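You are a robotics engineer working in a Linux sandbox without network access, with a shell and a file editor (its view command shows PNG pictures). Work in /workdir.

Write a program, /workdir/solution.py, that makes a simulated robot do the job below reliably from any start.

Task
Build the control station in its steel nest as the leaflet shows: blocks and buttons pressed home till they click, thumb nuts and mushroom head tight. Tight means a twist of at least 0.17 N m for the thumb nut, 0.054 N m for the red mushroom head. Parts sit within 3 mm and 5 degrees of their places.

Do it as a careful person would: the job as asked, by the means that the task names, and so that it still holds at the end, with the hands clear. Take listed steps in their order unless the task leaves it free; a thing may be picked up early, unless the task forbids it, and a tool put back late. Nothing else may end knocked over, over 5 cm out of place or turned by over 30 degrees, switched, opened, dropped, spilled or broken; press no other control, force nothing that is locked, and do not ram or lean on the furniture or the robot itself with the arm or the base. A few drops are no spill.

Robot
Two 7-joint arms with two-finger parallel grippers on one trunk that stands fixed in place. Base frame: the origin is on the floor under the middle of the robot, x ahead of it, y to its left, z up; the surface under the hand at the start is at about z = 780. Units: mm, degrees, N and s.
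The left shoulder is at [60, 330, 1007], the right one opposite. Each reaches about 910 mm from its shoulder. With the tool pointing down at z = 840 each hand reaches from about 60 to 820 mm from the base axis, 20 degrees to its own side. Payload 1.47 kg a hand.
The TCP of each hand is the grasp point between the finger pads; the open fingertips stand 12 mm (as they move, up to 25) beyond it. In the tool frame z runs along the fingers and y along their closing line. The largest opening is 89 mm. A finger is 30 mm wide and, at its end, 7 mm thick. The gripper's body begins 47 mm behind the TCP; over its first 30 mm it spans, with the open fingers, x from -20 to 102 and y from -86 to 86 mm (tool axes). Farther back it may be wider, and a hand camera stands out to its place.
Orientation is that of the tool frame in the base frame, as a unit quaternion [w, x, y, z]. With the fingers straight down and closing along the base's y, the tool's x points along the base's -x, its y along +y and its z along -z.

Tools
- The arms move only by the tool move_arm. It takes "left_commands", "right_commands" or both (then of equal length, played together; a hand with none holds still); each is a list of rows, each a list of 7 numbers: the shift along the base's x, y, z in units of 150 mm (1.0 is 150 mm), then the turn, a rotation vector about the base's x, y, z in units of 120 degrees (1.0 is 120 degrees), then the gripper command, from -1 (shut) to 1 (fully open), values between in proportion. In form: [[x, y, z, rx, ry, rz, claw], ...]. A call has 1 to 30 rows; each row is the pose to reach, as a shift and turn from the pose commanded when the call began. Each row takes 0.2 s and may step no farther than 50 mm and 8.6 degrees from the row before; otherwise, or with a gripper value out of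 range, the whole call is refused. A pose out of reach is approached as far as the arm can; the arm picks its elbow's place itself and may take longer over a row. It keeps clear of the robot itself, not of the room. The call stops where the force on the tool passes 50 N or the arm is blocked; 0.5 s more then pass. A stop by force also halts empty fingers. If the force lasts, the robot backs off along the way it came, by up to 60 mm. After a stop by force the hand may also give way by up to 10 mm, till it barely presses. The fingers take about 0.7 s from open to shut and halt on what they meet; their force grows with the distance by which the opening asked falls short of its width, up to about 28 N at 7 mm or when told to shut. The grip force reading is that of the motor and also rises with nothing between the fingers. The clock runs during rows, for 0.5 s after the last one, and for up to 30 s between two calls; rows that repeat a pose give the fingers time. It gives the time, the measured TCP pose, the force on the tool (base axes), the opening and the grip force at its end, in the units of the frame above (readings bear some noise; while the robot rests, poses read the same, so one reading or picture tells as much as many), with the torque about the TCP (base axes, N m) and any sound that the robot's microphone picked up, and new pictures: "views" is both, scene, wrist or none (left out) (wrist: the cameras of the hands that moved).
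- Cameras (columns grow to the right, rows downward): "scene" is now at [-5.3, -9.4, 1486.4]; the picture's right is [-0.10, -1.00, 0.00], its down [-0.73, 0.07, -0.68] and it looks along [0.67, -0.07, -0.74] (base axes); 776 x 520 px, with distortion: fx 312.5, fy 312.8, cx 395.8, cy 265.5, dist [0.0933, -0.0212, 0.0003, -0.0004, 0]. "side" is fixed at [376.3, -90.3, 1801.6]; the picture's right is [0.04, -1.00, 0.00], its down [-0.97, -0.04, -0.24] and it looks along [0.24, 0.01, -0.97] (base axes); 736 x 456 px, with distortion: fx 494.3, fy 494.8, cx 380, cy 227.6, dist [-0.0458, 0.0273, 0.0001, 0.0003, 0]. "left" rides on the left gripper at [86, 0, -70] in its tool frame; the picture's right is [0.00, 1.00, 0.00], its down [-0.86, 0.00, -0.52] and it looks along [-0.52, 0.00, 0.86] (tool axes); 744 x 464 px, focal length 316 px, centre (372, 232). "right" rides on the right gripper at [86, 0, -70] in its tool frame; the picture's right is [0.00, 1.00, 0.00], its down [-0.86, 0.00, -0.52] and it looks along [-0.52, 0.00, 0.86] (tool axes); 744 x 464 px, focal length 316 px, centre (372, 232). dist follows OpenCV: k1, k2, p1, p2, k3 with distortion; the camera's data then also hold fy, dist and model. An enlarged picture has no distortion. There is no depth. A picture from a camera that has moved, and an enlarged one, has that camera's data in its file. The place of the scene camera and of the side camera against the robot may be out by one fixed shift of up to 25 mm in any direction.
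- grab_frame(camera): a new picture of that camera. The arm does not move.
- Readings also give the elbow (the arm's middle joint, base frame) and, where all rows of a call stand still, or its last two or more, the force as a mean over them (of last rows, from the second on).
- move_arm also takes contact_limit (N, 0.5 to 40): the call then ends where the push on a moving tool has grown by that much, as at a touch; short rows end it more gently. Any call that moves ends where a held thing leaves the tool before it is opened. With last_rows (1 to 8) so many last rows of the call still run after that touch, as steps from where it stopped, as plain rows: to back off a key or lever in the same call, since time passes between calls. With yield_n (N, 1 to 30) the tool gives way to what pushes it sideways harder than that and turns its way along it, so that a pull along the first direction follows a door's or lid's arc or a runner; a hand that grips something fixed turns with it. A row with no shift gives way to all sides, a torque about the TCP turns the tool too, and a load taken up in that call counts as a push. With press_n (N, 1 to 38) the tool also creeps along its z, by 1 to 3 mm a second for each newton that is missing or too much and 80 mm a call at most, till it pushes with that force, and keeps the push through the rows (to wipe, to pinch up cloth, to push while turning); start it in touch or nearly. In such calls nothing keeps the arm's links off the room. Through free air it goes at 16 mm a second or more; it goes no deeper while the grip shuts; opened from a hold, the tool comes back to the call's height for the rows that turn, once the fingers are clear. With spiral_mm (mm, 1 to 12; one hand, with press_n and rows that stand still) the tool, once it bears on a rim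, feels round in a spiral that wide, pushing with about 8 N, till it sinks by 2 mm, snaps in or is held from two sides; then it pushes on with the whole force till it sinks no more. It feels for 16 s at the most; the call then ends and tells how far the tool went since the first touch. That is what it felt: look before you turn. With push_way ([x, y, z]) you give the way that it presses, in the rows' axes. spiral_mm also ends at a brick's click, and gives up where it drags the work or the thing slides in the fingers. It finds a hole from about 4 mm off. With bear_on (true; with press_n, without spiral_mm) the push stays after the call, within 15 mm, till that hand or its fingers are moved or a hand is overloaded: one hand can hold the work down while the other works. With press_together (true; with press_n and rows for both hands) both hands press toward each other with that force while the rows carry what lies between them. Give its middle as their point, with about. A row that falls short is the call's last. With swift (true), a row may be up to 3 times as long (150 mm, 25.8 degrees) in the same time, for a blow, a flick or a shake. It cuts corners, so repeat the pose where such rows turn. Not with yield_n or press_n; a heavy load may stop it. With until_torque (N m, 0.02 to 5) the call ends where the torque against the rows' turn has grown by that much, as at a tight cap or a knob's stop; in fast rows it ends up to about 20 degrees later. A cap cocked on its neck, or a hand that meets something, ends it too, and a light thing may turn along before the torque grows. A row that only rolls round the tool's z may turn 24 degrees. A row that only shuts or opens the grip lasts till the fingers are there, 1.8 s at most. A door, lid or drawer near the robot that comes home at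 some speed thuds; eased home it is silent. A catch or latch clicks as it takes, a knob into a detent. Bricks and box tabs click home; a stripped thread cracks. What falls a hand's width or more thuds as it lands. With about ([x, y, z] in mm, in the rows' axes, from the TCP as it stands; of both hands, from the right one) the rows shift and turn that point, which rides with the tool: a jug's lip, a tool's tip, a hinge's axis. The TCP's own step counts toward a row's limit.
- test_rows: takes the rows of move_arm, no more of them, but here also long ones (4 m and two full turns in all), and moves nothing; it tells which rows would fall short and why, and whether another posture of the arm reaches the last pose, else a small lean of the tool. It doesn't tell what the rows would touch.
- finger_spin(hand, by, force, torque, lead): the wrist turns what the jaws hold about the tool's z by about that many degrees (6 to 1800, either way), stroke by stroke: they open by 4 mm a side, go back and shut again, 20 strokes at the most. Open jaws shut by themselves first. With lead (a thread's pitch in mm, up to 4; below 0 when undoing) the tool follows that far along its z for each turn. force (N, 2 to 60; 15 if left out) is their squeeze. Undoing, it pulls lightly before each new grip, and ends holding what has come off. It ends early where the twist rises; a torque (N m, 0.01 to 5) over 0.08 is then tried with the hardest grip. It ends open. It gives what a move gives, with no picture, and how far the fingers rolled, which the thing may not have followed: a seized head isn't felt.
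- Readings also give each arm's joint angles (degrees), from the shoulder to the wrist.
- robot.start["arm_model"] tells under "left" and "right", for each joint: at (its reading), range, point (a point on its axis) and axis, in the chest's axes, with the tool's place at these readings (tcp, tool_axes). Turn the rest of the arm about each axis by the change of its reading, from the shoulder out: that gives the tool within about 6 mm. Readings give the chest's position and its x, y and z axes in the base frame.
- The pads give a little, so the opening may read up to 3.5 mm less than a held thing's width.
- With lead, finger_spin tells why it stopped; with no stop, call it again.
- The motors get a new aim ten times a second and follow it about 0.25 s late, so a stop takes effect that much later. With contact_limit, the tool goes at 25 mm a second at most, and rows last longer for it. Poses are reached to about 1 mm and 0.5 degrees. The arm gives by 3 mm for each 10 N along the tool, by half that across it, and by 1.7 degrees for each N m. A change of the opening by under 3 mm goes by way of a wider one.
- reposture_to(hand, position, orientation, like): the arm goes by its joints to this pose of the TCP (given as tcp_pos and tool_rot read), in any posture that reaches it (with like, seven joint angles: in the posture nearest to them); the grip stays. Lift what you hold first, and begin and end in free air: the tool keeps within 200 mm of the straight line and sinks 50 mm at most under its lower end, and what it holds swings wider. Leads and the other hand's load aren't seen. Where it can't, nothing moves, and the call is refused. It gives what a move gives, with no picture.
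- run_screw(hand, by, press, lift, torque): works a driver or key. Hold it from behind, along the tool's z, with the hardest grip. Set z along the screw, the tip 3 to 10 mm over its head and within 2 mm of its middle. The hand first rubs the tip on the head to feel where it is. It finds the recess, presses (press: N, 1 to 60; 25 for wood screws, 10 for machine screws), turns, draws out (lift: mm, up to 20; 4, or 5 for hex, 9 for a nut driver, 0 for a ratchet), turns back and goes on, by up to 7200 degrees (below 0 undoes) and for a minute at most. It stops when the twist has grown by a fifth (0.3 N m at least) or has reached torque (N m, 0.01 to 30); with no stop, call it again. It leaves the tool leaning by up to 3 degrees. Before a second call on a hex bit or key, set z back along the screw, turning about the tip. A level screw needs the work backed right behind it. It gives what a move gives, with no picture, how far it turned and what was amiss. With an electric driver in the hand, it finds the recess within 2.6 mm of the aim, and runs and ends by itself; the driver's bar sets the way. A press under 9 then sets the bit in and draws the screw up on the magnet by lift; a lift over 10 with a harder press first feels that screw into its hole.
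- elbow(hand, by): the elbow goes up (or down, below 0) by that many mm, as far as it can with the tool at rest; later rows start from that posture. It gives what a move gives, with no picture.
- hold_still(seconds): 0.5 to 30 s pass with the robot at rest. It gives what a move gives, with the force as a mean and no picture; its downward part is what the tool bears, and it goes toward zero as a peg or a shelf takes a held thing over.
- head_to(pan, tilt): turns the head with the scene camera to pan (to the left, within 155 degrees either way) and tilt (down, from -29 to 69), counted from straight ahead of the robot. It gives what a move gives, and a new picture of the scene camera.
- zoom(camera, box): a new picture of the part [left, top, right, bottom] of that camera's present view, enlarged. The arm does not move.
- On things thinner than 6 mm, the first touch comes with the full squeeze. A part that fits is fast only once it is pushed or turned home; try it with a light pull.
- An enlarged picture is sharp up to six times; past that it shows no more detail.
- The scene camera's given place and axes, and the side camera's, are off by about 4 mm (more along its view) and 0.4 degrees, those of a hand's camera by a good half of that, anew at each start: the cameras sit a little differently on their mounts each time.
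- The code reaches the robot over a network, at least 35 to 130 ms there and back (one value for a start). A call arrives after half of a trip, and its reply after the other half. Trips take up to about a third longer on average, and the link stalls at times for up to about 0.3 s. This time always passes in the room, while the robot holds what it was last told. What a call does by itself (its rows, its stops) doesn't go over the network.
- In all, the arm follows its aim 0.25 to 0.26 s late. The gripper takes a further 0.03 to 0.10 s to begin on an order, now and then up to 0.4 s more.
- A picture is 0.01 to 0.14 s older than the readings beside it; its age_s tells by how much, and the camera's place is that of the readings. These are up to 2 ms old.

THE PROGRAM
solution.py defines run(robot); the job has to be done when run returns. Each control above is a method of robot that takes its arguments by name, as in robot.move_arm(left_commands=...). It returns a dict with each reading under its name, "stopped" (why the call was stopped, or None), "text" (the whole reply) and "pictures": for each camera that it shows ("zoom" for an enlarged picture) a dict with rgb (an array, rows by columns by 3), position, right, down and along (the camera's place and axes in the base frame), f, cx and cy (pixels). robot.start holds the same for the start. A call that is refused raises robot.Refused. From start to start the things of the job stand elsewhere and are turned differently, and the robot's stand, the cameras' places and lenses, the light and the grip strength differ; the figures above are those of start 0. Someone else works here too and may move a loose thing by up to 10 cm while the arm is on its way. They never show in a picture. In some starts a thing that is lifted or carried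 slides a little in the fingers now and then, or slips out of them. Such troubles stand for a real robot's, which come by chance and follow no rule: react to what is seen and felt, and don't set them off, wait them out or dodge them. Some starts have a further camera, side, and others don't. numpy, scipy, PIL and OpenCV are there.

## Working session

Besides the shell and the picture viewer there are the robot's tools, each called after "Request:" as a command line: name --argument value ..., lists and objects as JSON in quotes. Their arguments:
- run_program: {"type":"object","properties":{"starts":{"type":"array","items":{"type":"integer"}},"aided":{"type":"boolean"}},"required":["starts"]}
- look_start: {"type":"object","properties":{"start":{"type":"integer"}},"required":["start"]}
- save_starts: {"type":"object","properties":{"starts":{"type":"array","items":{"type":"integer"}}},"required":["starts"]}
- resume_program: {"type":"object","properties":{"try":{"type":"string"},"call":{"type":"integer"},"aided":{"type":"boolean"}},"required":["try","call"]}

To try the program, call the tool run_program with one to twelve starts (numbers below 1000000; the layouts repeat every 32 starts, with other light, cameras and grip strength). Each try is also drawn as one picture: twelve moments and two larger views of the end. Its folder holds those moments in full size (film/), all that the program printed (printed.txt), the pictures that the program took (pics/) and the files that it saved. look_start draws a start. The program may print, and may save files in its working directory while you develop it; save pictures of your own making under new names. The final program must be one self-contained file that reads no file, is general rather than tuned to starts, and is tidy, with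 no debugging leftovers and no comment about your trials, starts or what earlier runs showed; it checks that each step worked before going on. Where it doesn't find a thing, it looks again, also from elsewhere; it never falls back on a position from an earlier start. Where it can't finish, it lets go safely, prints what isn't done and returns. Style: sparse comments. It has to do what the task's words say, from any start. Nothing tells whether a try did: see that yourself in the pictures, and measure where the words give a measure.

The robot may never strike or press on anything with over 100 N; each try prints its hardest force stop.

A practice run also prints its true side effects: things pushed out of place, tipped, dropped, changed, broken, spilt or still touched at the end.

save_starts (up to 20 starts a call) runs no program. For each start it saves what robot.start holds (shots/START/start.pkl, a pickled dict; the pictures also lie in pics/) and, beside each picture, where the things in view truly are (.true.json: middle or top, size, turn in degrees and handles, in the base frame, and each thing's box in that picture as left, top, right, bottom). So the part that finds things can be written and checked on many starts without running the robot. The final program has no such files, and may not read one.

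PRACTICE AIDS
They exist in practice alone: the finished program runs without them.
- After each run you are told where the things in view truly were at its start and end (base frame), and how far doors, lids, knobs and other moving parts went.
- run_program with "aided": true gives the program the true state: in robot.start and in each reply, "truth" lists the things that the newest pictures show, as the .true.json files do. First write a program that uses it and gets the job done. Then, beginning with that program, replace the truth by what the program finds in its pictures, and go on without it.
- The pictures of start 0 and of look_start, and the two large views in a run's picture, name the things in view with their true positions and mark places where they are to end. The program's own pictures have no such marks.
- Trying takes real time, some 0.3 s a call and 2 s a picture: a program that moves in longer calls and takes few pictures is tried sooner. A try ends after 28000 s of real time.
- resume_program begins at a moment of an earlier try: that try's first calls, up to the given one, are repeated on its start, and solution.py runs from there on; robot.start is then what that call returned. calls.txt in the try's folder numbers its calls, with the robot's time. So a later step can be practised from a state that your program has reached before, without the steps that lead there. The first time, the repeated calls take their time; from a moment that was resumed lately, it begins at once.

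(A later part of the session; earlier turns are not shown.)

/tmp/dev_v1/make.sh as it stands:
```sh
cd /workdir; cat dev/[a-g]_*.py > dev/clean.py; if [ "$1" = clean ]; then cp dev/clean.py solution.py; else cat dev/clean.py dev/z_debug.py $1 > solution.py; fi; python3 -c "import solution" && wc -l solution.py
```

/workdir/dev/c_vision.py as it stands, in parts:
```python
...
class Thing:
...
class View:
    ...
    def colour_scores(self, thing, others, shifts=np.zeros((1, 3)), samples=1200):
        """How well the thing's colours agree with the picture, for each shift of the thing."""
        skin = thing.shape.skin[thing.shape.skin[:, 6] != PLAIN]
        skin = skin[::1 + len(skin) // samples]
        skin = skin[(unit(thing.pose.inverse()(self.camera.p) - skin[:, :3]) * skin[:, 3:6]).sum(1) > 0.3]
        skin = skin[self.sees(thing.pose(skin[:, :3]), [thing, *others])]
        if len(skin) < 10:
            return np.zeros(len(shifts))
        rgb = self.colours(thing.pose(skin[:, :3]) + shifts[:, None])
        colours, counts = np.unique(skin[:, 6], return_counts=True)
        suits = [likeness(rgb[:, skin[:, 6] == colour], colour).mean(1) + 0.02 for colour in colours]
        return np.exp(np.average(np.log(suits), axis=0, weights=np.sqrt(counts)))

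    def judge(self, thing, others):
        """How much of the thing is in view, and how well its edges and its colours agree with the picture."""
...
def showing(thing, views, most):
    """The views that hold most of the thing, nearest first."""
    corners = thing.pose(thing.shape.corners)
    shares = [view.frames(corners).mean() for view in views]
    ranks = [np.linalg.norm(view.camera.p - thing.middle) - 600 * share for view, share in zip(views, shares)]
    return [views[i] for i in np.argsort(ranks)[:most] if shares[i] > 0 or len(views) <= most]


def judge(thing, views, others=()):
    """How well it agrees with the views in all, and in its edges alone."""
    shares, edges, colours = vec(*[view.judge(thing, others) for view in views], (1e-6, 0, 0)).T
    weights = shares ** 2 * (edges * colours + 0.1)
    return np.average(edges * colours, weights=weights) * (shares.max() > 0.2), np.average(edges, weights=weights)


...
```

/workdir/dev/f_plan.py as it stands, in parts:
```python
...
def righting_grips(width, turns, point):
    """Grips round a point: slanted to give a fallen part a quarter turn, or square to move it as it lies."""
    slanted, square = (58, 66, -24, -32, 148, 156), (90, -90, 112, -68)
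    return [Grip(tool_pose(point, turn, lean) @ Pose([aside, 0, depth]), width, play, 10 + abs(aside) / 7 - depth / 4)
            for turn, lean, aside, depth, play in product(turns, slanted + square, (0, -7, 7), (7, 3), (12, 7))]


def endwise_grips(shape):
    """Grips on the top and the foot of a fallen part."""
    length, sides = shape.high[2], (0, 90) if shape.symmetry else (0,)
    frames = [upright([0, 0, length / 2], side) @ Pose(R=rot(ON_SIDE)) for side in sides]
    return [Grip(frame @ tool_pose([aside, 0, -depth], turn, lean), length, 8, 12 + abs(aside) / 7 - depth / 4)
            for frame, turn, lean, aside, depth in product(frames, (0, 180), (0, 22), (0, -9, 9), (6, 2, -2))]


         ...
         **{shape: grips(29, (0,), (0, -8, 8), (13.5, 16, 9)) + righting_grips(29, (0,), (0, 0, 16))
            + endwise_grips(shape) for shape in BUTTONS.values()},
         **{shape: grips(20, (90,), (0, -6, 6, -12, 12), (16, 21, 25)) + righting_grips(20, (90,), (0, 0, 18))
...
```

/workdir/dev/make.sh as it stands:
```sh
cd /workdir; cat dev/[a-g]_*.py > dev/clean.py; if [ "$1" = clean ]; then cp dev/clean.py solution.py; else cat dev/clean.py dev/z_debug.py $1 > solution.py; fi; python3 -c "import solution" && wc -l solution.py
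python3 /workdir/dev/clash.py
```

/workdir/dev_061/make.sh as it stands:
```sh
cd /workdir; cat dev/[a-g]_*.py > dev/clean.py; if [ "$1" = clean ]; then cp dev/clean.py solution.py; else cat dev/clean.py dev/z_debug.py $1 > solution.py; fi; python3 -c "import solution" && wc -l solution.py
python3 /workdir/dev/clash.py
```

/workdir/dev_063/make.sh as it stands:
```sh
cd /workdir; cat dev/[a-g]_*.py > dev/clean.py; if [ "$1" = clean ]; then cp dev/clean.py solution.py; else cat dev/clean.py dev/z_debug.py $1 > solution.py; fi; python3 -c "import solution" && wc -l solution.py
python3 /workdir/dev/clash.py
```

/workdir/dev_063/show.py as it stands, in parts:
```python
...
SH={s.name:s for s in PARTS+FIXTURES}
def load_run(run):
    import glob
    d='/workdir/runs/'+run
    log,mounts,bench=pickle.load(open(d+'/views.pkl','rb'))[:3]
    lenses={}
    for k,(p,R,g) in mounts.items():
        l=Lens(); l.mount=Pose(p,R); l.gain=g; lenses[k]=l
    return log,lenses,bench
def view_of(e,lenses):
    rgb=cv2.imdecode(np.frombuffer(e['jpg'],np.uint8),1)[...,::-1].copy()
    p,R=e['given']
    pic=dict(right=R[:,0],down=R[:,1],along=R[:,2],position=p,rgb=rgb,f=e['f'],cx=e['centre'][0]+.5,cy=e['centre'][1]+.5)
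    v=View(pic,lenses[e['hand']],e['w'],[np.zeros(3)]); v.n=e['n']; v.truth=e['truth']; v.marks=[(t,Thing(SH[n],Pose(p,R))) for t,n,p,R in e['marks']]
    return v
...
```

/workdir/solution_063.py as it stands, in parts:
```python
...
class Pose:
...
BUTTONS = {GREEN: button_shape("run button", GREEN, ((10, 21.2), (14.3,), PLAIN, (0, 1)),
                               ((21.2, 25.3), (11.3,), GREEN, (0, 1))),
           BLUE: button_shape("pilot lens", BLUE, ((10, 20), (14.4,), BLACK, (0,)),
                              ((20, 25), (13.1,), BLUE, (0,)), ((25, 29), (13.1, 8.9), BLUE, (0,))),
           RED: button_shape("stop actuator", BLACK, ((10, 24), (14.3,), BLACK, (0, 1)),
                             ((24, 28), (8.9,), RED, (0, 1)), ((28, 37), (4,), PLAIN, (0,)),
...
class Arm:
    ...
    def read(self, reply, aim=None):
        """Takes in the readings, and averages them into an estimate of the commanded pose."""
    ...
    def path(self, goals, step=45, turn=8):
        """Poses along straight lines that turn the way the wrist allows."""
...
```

```bash
cd /workdir; cat dev/b_shapes.py; cat /tmp/st.py; cat /tmp/cs.py; cat /tmp/se2.py
```

```text
# ---------------------------------------------------------------- shapes

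RED, GREEN, BLUE, YELLOW, BRASS, BLACK, STEEL, PALE, SLATE, WOOD, PLAIN = range(11)
LYING = np.array([[0.0, 0, 1], [1, 0, 0], [0, 1, 0]])


def spaced(low, high, step):
    count = max(1, int(round((high - low) / step)))
    return low + (np.arange(count) + 0.5) * (high - low) / count


def rim(radius, step):
    a = spaced(0, 2 * np.pi, min(step / max(radius, 1), 0.5))
    return np.c_[np.cos(a), np.sin(a), 0 * a]


class Shape:
    """A union of convex solids, with sample points along its edges and on its coloured faces."""

    def __init__(self, name, step=2.0, symmetry=1):
        self.name, self.step, self.symmetry = name, step, symmetry
        self.solids, self.cones, self.marks = [], [], set()
        self.edges, self.skin = np.zeros((0, 6)), np.zeros((0, 7))

    def add_edges(self, points, tangents):
        self.edges = np.r_[self.edges, np.c_[points, np.broadcast_to(tangents, points.shape)]]

    def add_skin(self, points, normals, colour):
        rows = np.c_[points, np.broadcast_to(normals, points.shape), np.full(len(points), colour)]
        self.skin = np.r_[self.skin, rows]

    def line(self, a, b):
        a, b = vec(*a), vec(*b)
        length = np.linalg.norm(b - a)
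        if length > 3:
            self.add_edges(a + np.outer(spaced(1, length - 1, self.step), unit(b - a)), unit(b - a))

    def rectangle(self, xs, ys, z):
        for i in (0, 1):
            self.line((xs[0], ys[i], z), (xs[1], ys[i], z))
            self.line((xs[i], ys[0], z), (xs[i], ys[1], z))

    def circle(self, x, y, z, radius, axes=np.eye(3)):
        out = rim(radius, min(self.step, 3))
        self.add_edges((out * radius + (x, y, z)) @ axes.T, np.cross(UP, out) @ axes.T)

    def slab(self, xs, ys, zs, colour, bevel=0.25, outline=True):
        low, high = np.sort([xs, ys, zs]).T.astype(float)
        self.solids.append(np.c_[np.r_[np.eye(3), -np.eye(3)], np.r_[high, -low]])
        for axis, (side, level) in product(range(3), ((-1, low), (1, high))):
            ticks = [[level[k]] if k == axis else spaced(low[k], high[k], self.step) for k in range(3)]
            self.add_skin(vec(*product(*ticks)), side * np.eye(3)[axis], colour)
        if outline:
            xs, ys, zs = zip(low + bevel, high - bevel)
            for z in zs:
                self.rectangle(xs, ys, z)
            for x, y in product(xs, ys):
                self.line((x, y, zs[0]), (x, y, zs[1]))

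    def cone(self, zs, radii, colour, at=(0, 0), rings=(0, 1), axes=np.eye(3)):
        slope, foot = (radii[0] - radii[-1]) / (zs[1] - zs[0]), vec(*at, zs[0])
        sides = unit(rim(1, np.pi / 12) + slope * UP)
        offsets = sides @ foot + 0.99 * radii[0] / np.hypot(1, slope)
        self.solids.append(np.c_[np.r_[sides, [UP, -UP]] @ axes.T, np.r_[offsets, zs[1], -zs[0]]])
        self.cones.append((foot, zs[1] - zs[0], radii[0], slope, axes))
        for z in spaced(*zs, self.step):
            radius = np.interp(z, zs, (radii[0], radii[-1]))
            out = rim(radius, self.step)
            self.add_skin((out * radius + (*at, z)) @ axes.T, unit(out + slope * UP) @ axes.T, colour)
        for end, radius in ((0, radii[0]), (1, radii[-1])):
            for r in spaced(0, radius, self.step):
                self.add_skin((rim(r, self.step) * r + (*at, zs[end])) @ axes.T, (2 * end - 1) * axes[:, 2], colour)
            if end in rings:
                self.circle(*at, zs[end], radius, axes)

    def paint(self, z, inside, colour):
        x, y, height = self.skin[:, :3].T
        self.skin[(abs(height - z) < 0.3) & inside(x, y), 6] = colour
        self.marks.add(colour)

    def spot(self, x0, y0, z, radius, colour=PLAIN):
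        self.paint(z, lambda x, y: np.hypot(x - x0, y - y0) < radius, colour)
        self.circle(x0, y0, z, radius)

    def label(self, xs, ys, z, colour):
        self.paint(z, lambda x, y: (xs[0] < x) & (x < xs[1]) & (ys[0] < y) & (y < ys[1]), colour)
        self.rectangle(xs, ys, z)

    def finish(self, key, sides=()):
        """Key is the colour that sets it off; sides are the other ways it can come to rest."""
        self.key = key
        self.skin = self.skin[~self.hides(self.skin[:, :3] + 0.6 * self.skin[:, 3:6], None)]
        self.cloud = np.r_[self.skin[:, :3], self.edges[:, :3]]
        self.low, self.high = self.cloud.min(0), self.cloud.max(0)
        self.middle, self.radius = (self.low + self.high) / 2, np.linalg.norm(self.high - self.low) / 2
        self.corners = vec(*product(*zip(self.low, self.high)))
        self.large, self.rests = self.radius > 50, [np.eye(3)] + [rot(side) for side in sides]
        return self

    def resting(self, turn):
        """Its pose when turned so and set down with its middle over the origin."""
        pose = Pose(-turn @ self.middle, turn)
        return pose.raised(-pose(self.cloud)[:, 2].min())

    def hides(self, points, eye):
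        """Which points are hidden from the eye by the solids, or with no eye, lie inside them."""
        hidden = np.zeros(len(points), bool)
        rays = None if eye is None else unit(eye - points)
        for planes in self.solids:
            room = planes[:, 3] - 0.45 - points @ planes[:, :3].T
            if eye is None:
                hidden |= (room > 0).all(1)
                continue
            rate = rays @ planes[:, :3].T + 1e-9
            leave = np.where(rate > 0, room / rate, 1e9).min(1)
            hidden |= leave > np.where(rate < 0, room / rate, 0).max(1).clip(0)
        return hidden

    def outline(self, eye):
        """The edge samples together with the contours of the cones as seen from the eye."""
        found = [self.edges]
        for foot, height, radius, slope, axes in self.cones:
            e = eye @ axes - foot
            cosine = (radius - slope * e[2]) / max(np.hypot(e[0], e[1]), 1e-6)
            for side in (-1, 1) if abs(cosine) < 1 else ():
                out = about_z(bearing(e) + side * np.degrees(np.arccos(cosine)))[:, 0]
                along = UP - slope * out
                points = foot + radius * out + np.outer(spaced(0, height, self.step), along)
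                found.append(np.c_[points @ axes.T, np.tile(axes @ unit(along), (len(points), 1))])
        return np.hsplit(np.vstack(found), 2)


PLACES = {GREEN: -42, BLUE: 0, RED: 42}
BLOCK_LENGTHS = {GREEN: 27, BLUE: 22, RED: 32}
STUDS = (-80, 80)
ON_SIDE, ON_BRIM, ON_HEAD, ON_END, OTHER_END = (90, 0, 0), (131, 0, 0), (180, 0, 0), (0, 90, 0), (0, -90, 0)


def nest_shape():
    s = Shape("nest", 4)
    s.slab((-115, 115), (-50, 50), (0, 10), STEEL, outline=False)
    for side in (-1, 1):
        s.slab((-115, 115), (31 * side, 50 * side), (10, 18), STEEL, outline=False)
        s.slab((98 * side, 115 * side), (-31, 31), (10, 18), STEEL, outline=False)
    s.rectangle((-114.8, 114.8), (-49.8, 49.8), 17.8)
    s.rectangle((-115, 115), (-50, 50), 0.3)
    s.paint(18, lambda x, y: (abs(x) < 50) & (y < -33), PLAIN)
    s.label((55, 105), (-46, -34), 18, RED)
    s.label((-105, -55), (-46, -34), 18, GREEN)
    return s.finish(STEEL)


def tray_shape(name, colour, holders=()):
    s = Shape(name, 4, symmetry=1 if holders else 2)
    s.slab((-137, 137), (-114.5, 114.5), (0, 4), colour, outline=False)
    for side in (-1, 1):
        s.slab((-140, 140), (114.5 * side, 117.5 * side), (0, 14), colour, outline=False)
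        s.slab((137 * side, 140 * side), (-114.5, 114.5), (0, 14), colour, outline=False)
        for inset in (0.2, 2.8):
            s.line((-125, (117.5 - inset) * side, 13.7), (125, (117.5 - inset) * side, 13.7))
            s.line(((140 - inset) * side, -102, 13.7), ((140 - inset) * side, 102, 13.7))
    for at, radius in product(holders, (11.7, 15.6)):
        s.circle(*at, 10, radius)
    return s.finish(colour)


def box_shape():
    s = Shape("box", 3)
    s.slab((-95, 95), (-28, 28), (0, 4), PALE, outline=False)
    for side in (-1, 1):
        s.slab((-95, 95), (25 * side, 28 * side), (4, 30), PALE, outline=False)
        s.slab((92 * side, 95 * side), (-7.5, 7.5), (4, 13), PALE, outline=False)
        for y, z in ((27.8, 29.8), (25.1, 29.9), (27.8, 0.3)):
            s.line((-92, y * side, z), (92, y * side, z))
        for half in (-1, 1):
            s.slab((92 * side, 95 * side), (7.5 * half, 25 * half), (4, 30), PALE, outline=False)
            for x, z in ((94.8, 29.8), (92.1, 29.9), (94.8, 0.3)):
                s.line((x * side, 10 * half, z), (x * side, 25 * half, z))
        s.cone((4, 29.5), (5.4,), PALE, at=(80 * side, 0), rings=(1,))
        s.cone((29.5, 64), (3,), PLAIN, at=(80 * side, 0), rings=())
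        s.cone((64, 66), (3, 2), PLAIN, at=(80 * side, 0), rings=(1,))
    for colour, x in PLACES.items():
        half = BLOCK_LENGTHS[colour] / 2
        for side in (-1, 1):
            s.slab((x + 10.5 * side, x + 13.4 * side), (-half - 3.4, half + 3.4), (4, 11), colour, outline=False)
            s.slab((x - 10.5, x + 10.5), ((half + 0.5) * side, (half + 3.4) * side), (4, 11), colour, outline=False)
        s.rectangle((x - 13.4, x + 13.4), (-half - 3.4, half + 3.4), 11)
        s.marks.add(colour)
    return s.finish(PALE)


def cover_shape():
    s = Shape("cover", 3)
    s.slab((-95, 95), (-28, 28), (0, 22), YELLOW, bevel=0.4)
    s.skin[s.skin[:, 1] < -27.9, 6] = PLAIN
    for colour, x in PLACES.items():
        s.spot(x, 0, 22, 18.3, colour)
        s.spot(x, 0, 22, 12)
    for x in STUDS:
        s.spot(x, 0, 22, 3.25)
    return s.finish(YELLOW)


def block_shape(name, colour):
    s, half = Shape(name, symmetry=2), BLOCK_LENGTHS[colour] / 2
    s.slab((-10, 10), (-half, half), (0, 23.5), BLACK)
    s.slab((-10, 10), (-half, half), (23.5, 32), colour)
    s.slab((-3.4, 3.4), (-3.4, 3.4), (32, 35), BLACK)
    for side in (-1, 1):
        s.cone((32, 33), (2.2,), PLAIN, at=(0, side * (half - 4.3)), rings=(1,))
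    return s.finish(colour, (ON_SIDE, ON_END, ON_HEAD))


def gland_shape():
    s = Shape("gland")
    s.slab((-16, -13.2), (-10, 10), (0, 20), BLACK)
    s.slab((-13.2, -9.15), (-7, 7), (3, 17), BLACK)
    s.slab((-9.15, 6.3), (-10, 10), (0, 20), BLACK)
    s.cone((6.3, 11.8), (8.5,), STEEL, at=(0, 10), rings=(), axes=LYING)
    s.cone((11.8, 16), (8.5, 6.1), STEEL, at=(0, 10), rings=(1,), axes=LYING)
    return s.finish(BLACK, (ON_END, OTHER_END))


def nut_shape():
    s = Shape("thumb nut", symmetry=0)
    s.cone((0, 4), (7,), BRASS, rings=(0,))
    s.cone((4, 16), (12.05,), BRASS)
    for z in (0, 16):
        s.spot(0, 0, z, 3.3)
    return s.finish(BRASS, (ON_SIDE, ON_HEAD))


def button_shape(name, key, *tiers):
    s = Shape(name, symmetry=0)
    s.cone((0, 10), (8.7, 11.4), BLACK, rings=(0,))
    for zs, radii, colour, rings in tiers:
        s.cone(zs, radii, colour, rings=rings)
    return s.finish(key, (ON_SIDE, ON_BRIM, ON_HEAD))


def mushroom_shape():
    s = Shape("mushroom head", symmetry=0)
    s.cone((0, 8.3), (9,), RED, rings=())
    s.cone((8.3, 18.2), (19.9,), RED)
    s.cone((18.2, 22), (19, 6), RED, rings=())
    return s.finish(RED, (ON_SIDE, ON_HEAD))


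@lru_cache(None)
def finger_shape(opening):
    s, half, tip = Shape("fingers"), opening / 2, tip_reach(opening)
    for side in (-1, 1):
        s.slab((-14.5, 15), (half * side, (half + 7) * side), (tip - 38, tip - 1.5), BLACK, outline=False)
        s.slab((-8, 8), ((half + 7) * side, (half + 13) * side), (tip - 45, tip - 11), BLACK, outline=False)
        s.slab((-14, 14), (half * side, (half + 20) * side), (tip - 70, tip - 38), BLACK, outline=False)
        s.line((15, (half + 7.95) * side, tip - 35), (15, (half + 7.95) * side, tip - 3))
        s.line((15, (half + 2) * side, tip - 1.57), (15, (half + 8) * side, tip - 1.57))
        s.line((-12, half * side, tip - 1.56), (12, half * side, tip - 1.56))
        s.line((-14.43, half * side, tip - 34), (-14.43, half * side, tip - 3))
        s.line((8, (half + 13.75) * side, tip - 37), (8, (half + 13.75) * side, tip - 13))
    return s.finish(BLACK)


NEST, BOX, COVER = nest_shape(), box_shape(), cover_shape()
GLAND, NUT, MUSHROOM = gland_shape(), nut_shape(), mushroom_shape()
TRAYS = [tray_shape("housing tray", SLATE), tray_shape("button tray", PALE, ((0, 0), (0, 72), (85, 0)))]
BLOCKS = {GREEN: block_shape("green contact block", GREEN),
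          BLUE: block_shape("blue lamp block", BLUE),
          RED: block_shape("red contact block", RED)}
BUTTONS = {GREEN: button_shape("run button", GREEN, ((10, 21.2), (14.3,), PLAIN, (0, 1)),
                               ((21.2, 25.3), (11.3,), GREEN, (0, 1))),
           BLUE: button_shape("pilot lens", BLUE, ((10, 20), (14.4,), BLACK, (0,)),
                              ((20, 25), (13.1,), BLUE, (0,)), ((25, 29), (13.1, 8.9), BLUE, (0,))),
           RED: button_shape("stop actuator", BLACK, ((10, 24), (14.3,), BLACK, (0, 1)),
                             ((24, 28), (8.9,), RED, (0, 1)), ((28, 37), (4,), PLAIN, (0,)),
                             ((37, 38), (4, 3), PLAIN, (1,)))}
import sys; sys.path.insert(0,'/workdir/dev')
from show import *
def mk(stem):
    s=Shape('run button',symmetry=0)
    for zs,r in stem: s.cone(zs,r,BLACK,rings=())
    s.cone((10,21.2),(14.3,),PLAIN); s.cone((21.2,25.3),(11.3,),GREEN); return s.finish(GREEN)
S=[mk([((0,10),(11,))]),mk([((0,10),(9,11))]),mk([((0,10),(8,11))]),mk([((0,3),(8,11)),((3,10),(11,))]),mk([((0,10),(9,))])]
for run in ('065_start53','065_start49','065_start48','065_start27','060_start38','060_start40','059_start33'):
    try: log,lenses,bench=load_run(run)
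    except Exception as e: continue
    for e in log:
        if e['marks'] and e['marks'][0][0][:4]=='conf' and e['marks'][0][1]=='run button':
            v=view_of(e,lenses); t=v.marks[0][1]; print(run,e['n'],'%.0f'%angle_between(unit(v.camera.p-t.middle),UP),['%.2f/%.2f'%v.judge(Thing(s,t.pose),[])[1:] for s in S])
    t=[Thing(SH[n],Pose(p,R)) for n,p,R in bench[0] if n=='run button'][0]
    vs=showing(t,[view_of(e,lenses) for e in log[2:38]],5); print('   far',['%.2f'%judge(Thing(s,t.pose),vs)[0] for s in S])
import sys; sys.path.insert(0,'/workdir/dev')
from show import *
for run in ('065_start53','065_start49','065_start48','065_start27'):
    log,lenses,_=load_run(run)
    for e in log:
        if e['marks'] and e['marks'][0][0][:4] in ('conf','veri') and e['marks'][0][1] in ('run button','box','gland','pilot lens'):
            v=view_of(e,lenses); t=v.marks[0][1]
            skin=t.shape.skin[t.shape.skin[:,6]!=PLAIN]; skin=skin[::1+len(skin)//1200]
            skin=skin[(unit(t.pose.inverse()(v.camera.p)-skin[:,:3])*skin[:,3:6]).sum(1)>0.3]
            skin=skin[v.sees(t.pose(skin[:,:3]),[t])]; rgb=v.colours(t.pose(skin[:,:3])[None])[0]
            print(run,e['n'],e['marks'][0][:2],np.round(v.judge(t,[]),2),[(int(c),int((skin[:,6]==c).sum()),round(float(likeness(rgb[skin[:,6]==c],c).mean()),2)) for c in np.unique(skin[:,6])])
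import sys,re; sys.path.insert(0,'/tmp')
from pl import *
from show import load_run,view_of
cases=(('066_start57',548,'run button',153),('066_start51',616,'stop actuator',0),('066_start57',663,'pilot lens',182),('066_start55',221,'gland',0),('066_start57',574,'run button',162),('066_start55',261,'gland',0))
for run,c,name,close in cases[int(sys.argv[1])::2]:
    log,lenses,_=load_run(run)
    line=[l for l in open(f'/workdir/runs/{run}/log.txt') if ' c%d] search'%c in l][0]; n=int(re.search(r'views \[(\d+)',line)[1]); p=vec(*map(float,re.search(r'\] \[([-\d. ]+)\] missing',line)[1].split()))
    views=[view_of(log[i-1],lenses) for i in range(n,n+4)]; T=[t for v in views for t in v.truth]
    b,_=builder(run,c-1); be=b.bench
    ts=[t for t in be.loose if t.shape.name==name]
    if ts: be.loose.remove(min(ts,key=lambda t:np.linalg.norm(t.middle[:2]-p)))
    for s in be.missing():
        if s.name!=name: be.loose.append(Thing(s,Pose([1900,1700,780])))
    t0=time.time(); g=[]
    for a in range(4): g+=be.search(views,(p[:2]-170,p[:2]+170),a,CERTAIN)
    be.admit(g,SURE); print(run,c,'%.0fs'%(time.time()-t0),'missing',[s.name for s in be.missing()])
    for t in sorted([t for t in g if t.shape.name==name],key=lambda t:-t.score-(t in be.loose))[:3]: print('    ',t in be.loose,be.has_room(t),t.shape.name,'%.2f'%t.score,t.middle.round(),truth_of(t.shape,t.pose,T),flush=True)
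    if SH[name] not in be.missing():
        if close:
            v=view_of(log[close-1],lenses); part=[t for t in be.loose if t.shape.name==name][0]
            class A: look=lambda *a,**k:v
            try: b.confirm(A,part); print('      confirm %.2f'%part.score,truth_of(part.shape,part.pose,T))
            except Trouble as e: print('     ',e); be.loose.append(part)
        print('     ',chain(b,SH[name]),flush=True)
```

```bash
cd /workdir; sed -n 228,432p dev/c_vision.py; cat dev/e_bench.py
```

```text
def solve(slopes, misses, weights, prior, drift, reach):
    step = np.zeros(len(prior))
    for width in (reach / 2, reach / 3, reach / 4):
        weighted = slopes.T * weights / (1 + ((misses - slopes @ step) / width) ** 2)
        step = np.linalg.solve(weighted @ slopes + prior, weighted @ misses - prior @ drift)
    return step


def fit(thing, views, spread, others=(), reaches=(4, 2.5, 1.5, 1), axes=np.eye(3)):
    """Refines a pose on the edges; spread is how far it may be off, in mm and degrees, along the axes."""
    frame = np.kron(np.eye(2), axes)
    prior, drift = frame @ np.diag(vec(*spread) ** -2) @ frame.T, np.zeros(6)
    thing = Thing(thing.shape, thing.pose)
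    for reach in reaches:
        outlines = [(view, view.outline(thing, others)) for view in views]
        rows = [edge_equations(view, thing.pose, outline, reach, thing.middle)
                for view, outline in outlines if len(outline[0]) > 5]
        if rows:
            step = solve(*map(np.concatenate, zip(*rows)), prior, drift, reach)
            thing.pose, drift = nudged(thing.pose, step, thing.middle), drift + step
    (thing.score, thing.edge_score), thing.views = judge(thing, views, others), list(views)
    return thing


def square(reach, step):
    ticks = np.arange(-reach, reach + 1, step)
    return vec(*product(ticks, ticks, [0]))


def likely_poses(thing, views, others, shifts=square(10, 1.4), count=5):
    """The best of all turns and of these shifts."""
    shape = thing.shape
    period = 360 if thing.pose.tilt > 15 else 360 / shape.symmetry if shape.symmetry else 1
    found = []
    for yaw in np.arange(0, period, 12):
        turned = Thing(shape, nudged(thing.pose, vec(0, 0, 0, 0, 0, yaw), thing.middle))
        scores = sum(view.scan(turned, others, shifts) for view in views)
        found.append((scores.max(), turned.pose.shifted(shifts[scores.argmax()])))
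    return [pose for _, pose in sorted(found, key=first, reverse=True)[:count]]


def best(things):
    return max(things, key=lambda thing: thing.score)


def plainer(level, free):
    """The fit with fewer liberties, unless the other is clearly better."""
    free.level = False
    return free if min(free.edge_score, 0.88) > level.edge_score + 0.08 else level


class Overhead:
    """The pictures laid over each other on level planes, where shapes can be matched from above."""

    CELL = 2.0

    def __init__(self, views, low, high):
        self.views, self.layers, self.planes = views, {}, {}
        self.grid = np.stack(np.meshgrid(*map(np.arange, low, high, [self.CELL] * 2), indexing="ij"), -1)

    def layer(self, colour, z):
        if z not in self.planes:
            points = np.dstack([self.grid, np.full(self.grid.shape[:2], z)])
            frames = [(view, view.frames(points)) for view in self.views]
            self.planes[z] = [(seen, view.colours(points)[seen].astype(np.float16)) for view, seen in frames]
        if (colour, z) not in self.layers:
            total, count = np.zeros((2, *self.grid.shape[:2]), np.float32)
            for seen, rgb in self.planes[z]:
                total[seen] += likeness(rgb.astype(np.float32), colour)
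                count += seen
            self.layers[colour, z] = total / np.maximum(count, 1)
        return self.layers[colour, z]

    @staticmethod
    def stencil(shape, rest):
        """Samples of the top faces, colour by colour, and last of the surroundings."""
        points, colours = rest(shape.skin[:, :3]), shape.skin[:, 6]
        top = (shape.skin[:, 3:6] @ rest.R[2] > 0.5) & (colours != PLAIN)
        top[top] = ~Thing(shape, rest).hides(points[top], 2000 * UP)
        groups = [(int(colour), points[top & (colours == colour)]) for colour in np.unique(colours[top])]
        groups = [(colour, own[np.random.default_rng(0).permutation(len(own))[:60 // len(groups)]])
                  for colour, own in groups if len(own) > 0.08 * top.sum() or colour in shape.marks]
        outward = rim(1, 0.3)
        border = points[np.argmax(points @ (outward + 0.3 * UP).T, axis=0)]
        return groups + [(shape.key, border + 6 * outward)]

    def proposals(self, shape, turned, floor, count, taken=()):
        rest = shape.resting(turned).raised(floor)
        period = 360 if rest.tilt > 1 else 360 / shape.symmetry if shape.symmetry else 1
        pad, size = int(shape.radius / self.CELL) + 6, self.grid.shape[:2]
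        groups = [(points, [(colour, 6 * round(z / 6)) for z in points[:, 2]])
                  for colour, points in self.stencil(shape, rest)]
        layers = {key: np.pad(self.layer(*key), pad) for key in {key for _, keys in groups for key in keys}}
        best, best_yaw = np.zeros((2, *size), np.float32)
        for yaw in np.arange(0, period, np.clip(400 / shape.radius, 4, 15)):
            means = []
            for points, keys in groups:
                cells = np.round(points @ about_z(yaw).T / self.CELL).astype(int) + pad
                means.append(sum(layers[key][i:i + size[0], j:j + size[1]]
                                 for (i, j, _), key in zip(cells, keys)) / len(keys))
            total = np.prod(means[:-1], axis=0) ** (1 / len(means[:-1])) * (1 - 0.9 * means[-1])
            best_yaw[total > best] = yaw
            best = np.maximum(best, total)
        peaks = np.argwhere((best == ndimage.maximum_filter(best, 9)) & (best > 0.1))
        peaks = peaks[np.argsort(-best[tuple(peaks.T)])]
        for other in taken:
            peaks = peaks[~other.covers(self.grid[tuple(peaks.T)])]
        poses = []
        for i, j in peaks:
            pose = upright((*self.grid[i, j], 0), best_yaw[i, j]) @ rest
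            if len(poses) < count and all(np.linalg.norm(pose.p - other.p) > 8 for other in poses):
                poses.append(pose)
        return poses


def calibrate(close_ups, views=(), things=(), reaches=(3, 2, 1.5, 1)):
    """Fits the cameras on their mounts to the fingers and to things that stand level; gives how far these rose."""
    lenses, things = [view.lens for view in close_ups], [Thing(thing.shape, thing.pose) for thing in things]
    heights = vec(*[0] * 6 * len(lenses), *[0, 0, 8, 0, 0, 0] * len(things))
    spreads = vec(*[3, 3, 3, 0.6, 0.6, 0.6] * len(lenses), *[4, 4, 0.3, 0.2, 0.2, 4] * len(things))
    prior, drift = np.linalg.inv(np.diag(spreads ** 2) + np.outer(heights, heights)), np.zeros(len(spreads))
    drift[:6 * len(lenses)] = np.ravel([(lens.mount.p, rotvec_of(lens.mount.R)) for lens in lenses])
    sights = [(view, view.fingers, None) for view in close_ups]
    sights += [(view, thing, 6 * i) for view in views for i, thing in enumerate(things, len(lenses))
               if view.frames(thing.pose(thing.shape.corners)).any()]
    for reach in reaches:
        rows = [(np.zeros((1, len(prior))), [0], [0])]
        for view, thing, column in sights:
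            outline, camera = view.outline(thing, [other for other in things if other is not thing]), view.camera
            if len(outline[0]) > 5:
                slopes, misses, weights = edge_equations(view, thing.pose, outline, reach, thing.middle)
                turns = slopes[:, 3:] + np.radians(np.cross(thing.middle - camera.p, slopes[:, :3]))
                wide, own = np.zeros((len(slopes), len(prior))), 6 * lenses.index(view.lens)
                wide[:, own:own + 6] = -np.c_[slopes[:, :3] @ camera.R, turns @ camera.R]
                if column:
                    wide[:, column:column + 6] = slopes
                rows.append((wide, misses, weights))
        step = solve(*map(np.concatenate, zip(*rows)), prior, drift, reach)
        drift += step
        for lens, by in zip(lenses, step.reshape(-1, 6)):
            lens.mount = lens.mount @ Pose(by[:3], rot(by[3:]))
        for thing, by in zip(things, step.reshape(-1, 6)[len(lenses):]):
            thing.pose = nudged(thing.pose, by, thing.middle)
    return np.median(drift[heights > 0]) if things else 0


def calibrate_on_fingers(close_up):
    """Fits a camera's place to its own fingers; gives how well their edges then agree."""
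    trials = []
    for shift in product((-4, 0, 4), (-4, 0, 4), (-8, -4, 0, 4, 8)):
        close_up.lens.mount = Pose(shift)
        calibrate([close_up])
        trials.append((*judge(close_up.fingers, [close_up]), close_up.lens.mount))
    _, edge_score, close_up.lens.mount = max(trials, key=first)
    return edge_score


def balance(lens, views):
    """Takes the commonest colour in the pictures for the bench's."""
    rgb = np.vstack([view.smooth[::8, ::8].reshape(-1, 3) ** 2 for view in views]) + 0.01
    ratios = np.log(rgb[:, [0, 2]] / rgb[:, [1]])
    wood = (ratios[:, 0] - ratios[:, 1] > 0.18) & (ratios[:, 0] - ratios[:, 1] < 0.7) & (rgb[:, 1] > 0.2)
    lens.gain = BENCH_COLOUR / np.median(rgb[wood if wood.mean() > 0.1 else slice(None)], axis=0)


def stereo_points(one, other):
    """Points on the edges in the scene, from two views side by side."""
    base = other.camera.p - one.camera.p
    across = unit(base)
    down = unit(np.cross(one.camera.R[:, 2], across))
    axes, focal, depths = np.c_[across, down, np.cross(across, down)], 0.7 * one.focal, 112
    corners = one.rays(vec(*product((0, 1), (0, 1))) * one.size) @ axes
    corners = focal * corners[:, :2] / corners[:, 2:]
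    centre = vec(depths, 0) - corners.min(0)
    matrix = np.array([[focal, 0, centre[0]], [0, focal, centre[1]], [0, 0, 1]])
    size = tuple(int(v) for v in centre + corners.max(0))
    left, right = [cv2.warpPerspective(view.rgb, matrix @ axes.T @ view.camera.R @ np.linalg.inv(view.matrix), size)
                   for view in (one, other)]
    disparity = cv2.StereoSGBM_create(0, depths, 5, 600, 2400, 1, 31, 12, 100, 2).compute(left, right) / 16
    filled = [cv2.erode((image.max(2) > 0).astype(np.uint8), np.ones((9, 9))) for image in (left, right)]
    grey = cv2.GaussianBlur(left.astype(np.float32), (0, 0), 1)
    textured = abs(cv2.Sobel(grey, cv2.CV_32F, 1, 0)).max(2) > 24
    v, u = np.nonzero(textured & (disparity > 16) & (filled[0] > 0))
    d = disparity[v, u]
    both = filled[1][v, (u - d).astype(int).clip(0)] > 0
    rays = np.c_[u, v, np.ones(len(u))] @ np.linalg.inv(matrix).T @ axes.T
    return (one.camera.p + rays * (focal * np.linalg.norm(base) / d)[:, None])[both]


def solid_points(views, floor):
    """Stereo points over the floor from pairs of views, thinned, and kept where most views show an edge."""
    points = np.vstack([stereo_points(*pair) for pair in zip(views[::2], views[1::2])])
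    cells, counts = np.unique(np.round(points[points[:, 2] > floor] / 4), axis=0, return_counts=True)
    points = 4 * cells[counts > 3]
    votes = np.zeros(len(points))
    for view in views:
        framed = view.frames(points)
        contrast = cv2.morphologyEx(view.smooth, cv2.MORPH_GRADIENT, np.ones((7, 7))).max(2)
        u, v = view.project(points[framed]).round().astype(int).T
        votes[framed] += np.where(contrast[v, u] > 0.04, 1, -2)
    return points[votes > 0]


def without_strays(points):
    return points[KDTree(points).query_ball_point(points, 9, return_length=True) > 5]


# ---------------------------------------------------------------- the bench

FIXTURES = [NEST, *TRAYS]
PARTS = [BOX, COVER, MUSHROOM, *BLOCKS.values(), *BUTTONS.values(), NUT, NUT, GLAND, GLAND]
WORK_AREA = (280, -600), (880, 680)
CERTAIN, SURE, DOUBTFUL = 0.6, 0.42, 0.28
STANDING, FALLEN, ON_LID, LEANING = ATTITUDES = range(4)
LEANS = [rot(angle * axis) for angle, axis in product((25, 50, 70), np.eye(3)[:2])]
RIM_WIDTHS = (2.6, 0), (-2.6, 0), (0, 2.6), (0, -2.6)


class Bench:
    """Where the things of the job are, and what else is in the way."""

    def __init__(self):
        self.height = 780.0
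        self.fixed, self.loose, self.built, self.refuted = [], [], [], []
        self.clutter, self.bare = np.zeros((0, 3)), np.zeros((0, 3))

    @property
    def things(self):
        return self.fixed + self.loose + self.built

    def missing(self):
        shapes = FIXTURES + PARTS
        for thing in self.things:
            shapes.remove(thing.shape)
        return shapes

    def placed(self, shape):
        return next(thing for thing in self.fixed + self.built if thing.shape is shape)

    def floor(self, point):
        in_tray = any(thing.shape in TRAYS and thing.covers(point, -2) for thing in self.fixed)
        return self.height + 4 * in_tray

    @property
    def lids(self):
        return [thing for thing in self.built if thing.shape is COVER]

    def support(self, thing):
        """The height of the level surface under the thing."""
        for lid in self.lids:
            if lid.covers(thing.middle) and thing.middle[2] > lid.pose(COVER.high)[2]:
                return lid.pose(COVER.high)[2]
        return self.height if thing.shape in FIXTURES else self.floor(thing.middle)

    def around(self, thing):
        return [other for other in self.things if other is not thing
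                and np.linalg.norm(other.middle - thing.middle) < other.shape.radius + thing.shape.radius + 75]

    def obstacles(self, without):
        points = np.vstack([self.clutter, *[thing.cloud for thing in self.things if thing not in without]])
        return points[points[:, 2] > self.height + 5.5]

    def laid(self, thing):
        """The thing lying flat on the face that is nearest to the bench."""
        ups = [thing.pose.R @ rest[2] for rest in thing.shape.rests]
        up = max(ups, key=lambda v: v[2])
        pose = nudged(thing.pose, np.r_[0, 0, 0, unit(np.cross(up, UP)) * angle_between(up, UP)], thing.middle)
        return Thing(thing.shape, pose.raised(self.support(thing) - pose(thing.shape.cloud)[:, 2].min()))

    def refined(self, thing, views, others, reaches=(3, 2, 1.2)):
        """Fits the thing as it would stand on the bench, or else as it may lean on something."""
        level = fit(self.laid(thing), views, (4, 4, 0.1, 0.1, 0.1, 10), others, reaches)
        if thing.shape in TRAYS:
            slips = [Thing(thing.shape, level.pose @ Pose([x, y, 0])) for x, y in RIM_WIDTHS]
            return best([level] + [fit(slip, views, (2, 2, 0.1, 0.1, 0.1, 1), others, (1.5, 1)) for slip in slips])
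        return plainer(level, fit(thing, views, (4, 4, 3, 6, 6, 10), others, reaches))

    def best_turned(self, thing, views):
        shape, others = thing.shape, self.around(thing)
        if shape.large:
            poses = [thing.pose @ Pose(R=about_z(yaw)) for yaw in range(0, 360 // shape.symmetry, 180)]
        else:
            laid = self.laid(thing)
            poses = likely_poses(laid if laid.pose.near(thing.pose, 10, 15) else thing, views, others)
        return best(self.refined(Thing(shape, pose), views, others, (4, 3, 2, 1.2)) for pose in poses)

    def has_room(self, thing):
        return thing.shape.large or not any(thing.meets(other) for other in self.around(thing) if other.shape not in TRAYS)

    def can_rest(self, thing):
        """False if it is sunk into the bench, or hangs in the air."""
        foot = thing.cloud[:, 2].min()
        tops = [other.cloud[:, 2].max() for other in self.around(thing) if other.covers(thing.middle, 10)]
        return self.floor(thing.middle) - 2.5 < foot < max([self.height, *tops]) + 5

    def places_on_lid(self, shape, views):
        """Likely poses by the edges alone, as the cover's colours may not set a part off."""
        for lid, x, rest in product(self.lids, (-69, -23, 23, 69), shape.rests):
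            thing = Thing(shape, lid.pose @ Pose([x, 0, COVER.high[2]]) @ shape.resting(rest))
            shifts = square(25, 1.7) @ lid.pose.R.T
            for other in self.built:
                shifts = shifts[np.linalg.norm(thing.middle + shifts - other.middle, axis=1) > 18]
            yield from likely_poses(thing, showing(thing, views, 4), (), shifts, 1)

    def places(self, shape, overhead, attitude):
        rests, floors = {STANDING: (shape.rests[:1], [2]), FALLEN: (shape.rests, [2, 20, 62 if self.lids else 41]),
                         LEANING: (LEANS, [2, 16])}[attitude]
        count = 2 if shape.large else 16 if attitude == STANDING else 3
        for rest, floor in product(rests, floors):
            taken = [thing for thing in self.things if thing.shape not in TRAYS and shape not in TRAYS
                     and (floor == floors[0] or not thing.shape.large)]
            yield from overhead.proposals(shape, rest, self.height + floor, count, taken)

    def candidates(self, shape, poses, views):
        """Fits for the likeliest of the poses, till enough of them are certain."""
        rough, found = [], []
        for thing in [Thing(shape, pose) for pose in poses]:
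            rough.append(fit(thing, showing(thing, views, 8 if shape.large else 4), (6, 6, 3, 1, 1, 10),
                             self.around(thing), (12, 8, 5, 3, 2) if shape.large else (5, 3, 2)))
        for thing in sorted(filter(self.has_room, rough), key=lambda thing: -thing.score)[:2 if shape.large else 7]:
            certain = [other for other in found if other.score > CERTAIN and self.has_room(other)]
            if len(certain) < self.missing().count(shape) and not any(thing.meets(other) for other in certain):
                thing = self.best_turned(thing, thing.views)
                if not thing.level and not self.can_rest(thing):
                    thing.score -= 0.2
                found.append(thing)
        return found

    def admit(self, found, least):
        for thing in sorted(found, key=lambda thing: -thing.score):
            refuted = any(thing.shape is other.shape and thing.meets(other) for other in self.refuted)
            wanted = thing.shape in self.missing() and thing not in self.things
            if wanted and thing.score > (CERTAIN if refuted else least) and self.has_room(thing):
                (self.fixed if thing.shape in FIXTURES else self.loose).append(thing)
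        self.tidy()

    def review(self, views):
        """Refits what the views show, and forgets loose parts that are gone from their places."""
        for thing in self.loose + self.fixed * (not self.built):
            others = self.around(thing)
            seen = [view for view in showing(thing, views, 8 if thing.shape.large else 5)
                    if view.outline(thing, others)[2] > 0.6]
            if len(seen) > 1:
                found = self.refined(thing, seen, others)
                if found.score > DOUBTFUL:
                    thing.adopt(found)
                elif thing in self.loose:
                    self.loose.remove(thing)

    def search(self, views, area, attitude=STANDING, least=SURE):
        """Looks for all that is missing, and gives the candidates; fallen and leaning things may be on the work."""
        overhead, found = Overhead(views, *area), []
        for group in ([NEST, BOX, COVER], TRAYS, PARTS[2:]):
            for shape in dict.fromkeys(shape for shape in self.missing() if shape in group):
                poses = self.places_on_lid(shape, views) if attitude == ON_LID else self.places(shape, overhead, attitude)
                found += self.candidates(shape, poses, views)
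            self.admit(found, least)
        return found

    def tidy(self):
        """Drops the stereo points that belong to known things."""
        count = len(self.clutter)
        for thing in self.things:
            low = self.clutter[:, 2] < thing.cloud[:, 2].max() + (12 if thing.shape in TRAYS else 50)
            self.clutter = self.clutter[~(low & thing.covers(self.clutter, 13 if thing.shape.large else 8))]
        if len(self.clutter) < count:
            self.clutter = without_strays(self.clutter)

    def heaps(self):
        cells = ((self.clutter[:, :2] + 1000) // 10).astype(int).clip(0, 199)
        taken = np.zeros((200, 200), bool)
        taken[tuple(cells.T)] = True
        labels = ndimage.label(taken, np.ones((3, 3)))[0][tuple(cells.T)]
        return sorted((self.clutter[labels == label] for label in np.unique(labels)), key=len)

    def map_out(self, views, far_views):
        """Maps the clutter, without the specks that seem to float, and the bare bench."""
        points = np.vstack([solid_points(views, self.height + 15), solid_points(far_views, self.height + 50)])
        self.clutter = without_strays(points[(points[:, 0] < 1000) & (abs(points[:, 1]) < 800)])
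        self.tidy()
        solid = [heap for heap in self.heaps() if len(heap) > 30 or heap[:, 2].min() < self.height + 90]
        self.clutter = np.vstack([self.clutter[:0], *solid])
        overhead = Overhead(views, *WORK_AREA)
        room = overhead.CELL * ndimage.distance_transform_edt(overhead.layer(WOOD, self.height) > 0.7)
        self.bare = np.dstack([overhead.grid, room])[::5, ::5].reshape(-1, 3)

    def lumps(self):
        """The middles of the heaps of clutter that could be a small part."""
        return [heap.mean(0) for heap in self.heaps() if len(heap) > 12 and np.ptp(heap, axis=0).max() < 60
                and heap[:, 2].max() < self.height + 55 and heap[:, 0].min() < 820]
```

```bash
cd /workdir; python3 - <<'E'
import re
p='dev/c_vision.py'; s=open(p).read()
s=s.replace("weights=np.sqrt(counts)))","weights=np.sqrt((counts - 6).clip(0.01))))")
open(p,'w').write(s)
p='dev/f_plan.py'; s=open(p).read()
s=s.replace("""            + endwise_grips(shape) for shape in BUTTONS.values()},""","""            + righting_grips(29, (0,), (0, 0, 12)) + endwise_grips(shape) for shape in BUTTONS.values()},""")
open(p,'w').write(s)
E
sh dev/make.sh
cat > /tmp/st2.py <<'E'
import sys; sys.path.insert(0,'/workdir/dev'); sys.path.insert(0,'/workdir')
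from show import *
import solution_063 as O
old={s.name:s for s in O.BUTTONS.values()}
for run in ('065_start53','065_start49','065_start48','060_start38','060_start40','059_start33'):
    try: log,lenses,bench=load_run(run)
    except Exception as e: continue
    for name in old:
        out=[]
        for e in log:
            if e['marks'] and e['marks'][0][0][:4]=='conf' and e['marks'][0][1]==name:
                v=view_of(e,lenses); t=v.marks[0][1]; out.append(['%.2f/%.2f'%v.judge(Thing(s,t.pose),[])[1:] for s in (old[name],SH[name])])
        ts=[Thing(SH[n],Pose(p,R)) for n,p,R in bench[0] if n==name]
        if ts:
            t=ts[0]; vs=showing(t,[view_of(e,lenses) for e in log[2:38]],5); print(run,name,out[:2],'   far',['%.2f'%judge(Thing(s,t.pose),vs)[0] for s in (old[name],SH[name])],flush=True)
E
(timeout 200 python3 /tmp/st2.py > /tmp/st2.out 2>&1 &) ; timeout 200 python3 /tmp/se2.py 0; cat /tmp/st2.out
```

```text
2120 solution.py
twice: ['run']
undefined: set()
066_start57 548 3s missing []
     True True run button 0.65 [476.  22. 793.] err xy [0.7 0.1] foot -0.0 yaw 0.0 tilt 180.0/180
      confirm 0.70 err xy [-0.2  0.4] foot -0.0 yaw 0.0 tilt 180.0/180
      [427.  40.] t90 c11 9s -> [440.  40.] t0 c9 4s -> DIRECT c1 0s
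066_start57 663 56s missing []
     True True pilot lens 0.52 [555. 183. 797.] err xy [0.7 0.7] foot 7.9 yaw 0.0 tilt 131.0/135
     False False pilot lens 0.52 [555. 183. 797.] err xy [0.8 0.8] foot 7.9 yaw 0.0 tilt 131.0/135
     False False pilot lens 0.44 [554. 182. 798.] err xy [ 0.1 -0.2] foot 9.9 yaw 0.0 tilt 169.7/135
      confirm 0.70 err xy [ 0.3 -0.4] foot 8.6 yaw 0.0 tilt 136.1/135
      [436. 180.] t90 c11 6s -> [450. 180.] t0 c10 3s -> DIRECT c1 0s
066_start57 574 3s missing []
     True True run button 0.66 [475.  22. 793.] err xy [ 0.5 -0.1] foot -0.0 yaw 0.0 tilt 180.0/180
      confirm 0.74 err xy [-0.3  0.2] foot -0.0 yaw 0.0 tilt 180.0/180
      [427.  40.] t90 c11 10s -> [440.  40.] t0 c9 5s -> DIRECT c1 0s
065_start53 run button [['0.83/0.65', '0.83/1.02'], ['0.71/0.44', '0.71/0.96']]    far ['0.79', '0.84']
065_start53 pilot lens []    far ['0.72', '0.75']
065_start53 stop actuator []    far ['0.71', '0.74']
065_start49 run button [['0.90/0.76', '0.90/1.02'], ['0.87/0.61', '0.87/1.02']]    far ['0.87', '0.88']
065_start49 pilot lens [['0.89/0.82', '0.89/0.85']]    far ['0.69', '0.71']
065_start49 stop actuator []    far ['0.74', '0.74']
065_start48 run button [['0.83/0.80', '0.83/1.02']]    far ['0.75', '0.82']
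065_start48 pilot lens []    far ['0.66', '0.69']
065_start48 stop actuator []    far ['0.70', '0.72']
060_start38 run button [['0.84/0.82', '0.84/1.02']]    far ['0.80', '0.81']
060_start38 pilot lens [['0.93/0.88', '0.93/0.90']]    far ['0.66', '0.68']
060_start38 stop actuator [['0.93/0.96', '0.93/0.99']]    far ['0.71', '0.71']
060_start40 run button [['0.90/0.67', '0.89/1.02']]    far ['0.79', '0.84']
060_start40 pilot lens [['0.87/0.88', '0.87/0.88']]    far ['0.53', '0.54']
060_start40 stop actuator [['0.92/0.97', '0.92/0.97']]    far ['0.73', '0.73']
```

```bash
cd /workdir; sh dev/make.sh clean; python3 dev/clash.py u; cp solution.py solution_067.py; rm -rf dev_067; mkdir dev_067; cp dev/[a-g]_*.py dev_067/; awk 'length>122' solution.py
```

```text
1984 solution.py
twice: []
undefined: set()
twice: []
undefined: set()
unused: {'run'}
unused attrs: set()
        rows = [[*(vec(*goal.p - self.aim.p, *rotvec_of(goal.R @ self.aim.R.T)) / ROW_UNITS).tolist(), 1] for goal in goals]
        return thing.shape.large or not any(thing.meets(other) for other in self.around(thing) if other.shape not in TRAYS)
FEEL_AROUND = np.vstack([radius * rim(1, 0.5)[start::step, :2] for radius, start, step in ((0.8, 0, 3), (1.6, 1, 2), (2.4, 0, 1))])
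            if there and (not onward or any(best_transfer(self.arms, stop, site, 20 if fallen else 9) for site in onward)):
        for distance, other in sorted(((gap(other.cloud, centres, centres), other) for other in self.bench.loose), key=first):
        """Brings the hand that can best turn the part over it; gives the arm, grip, first tool pose and angle of a stroke."""
        yaw = min(np.arange(end + span, start + 1, 5), key=lambda yaw: abs(wrap(yaw - across, 180)) + abs(yaw - middle) / 3)
```

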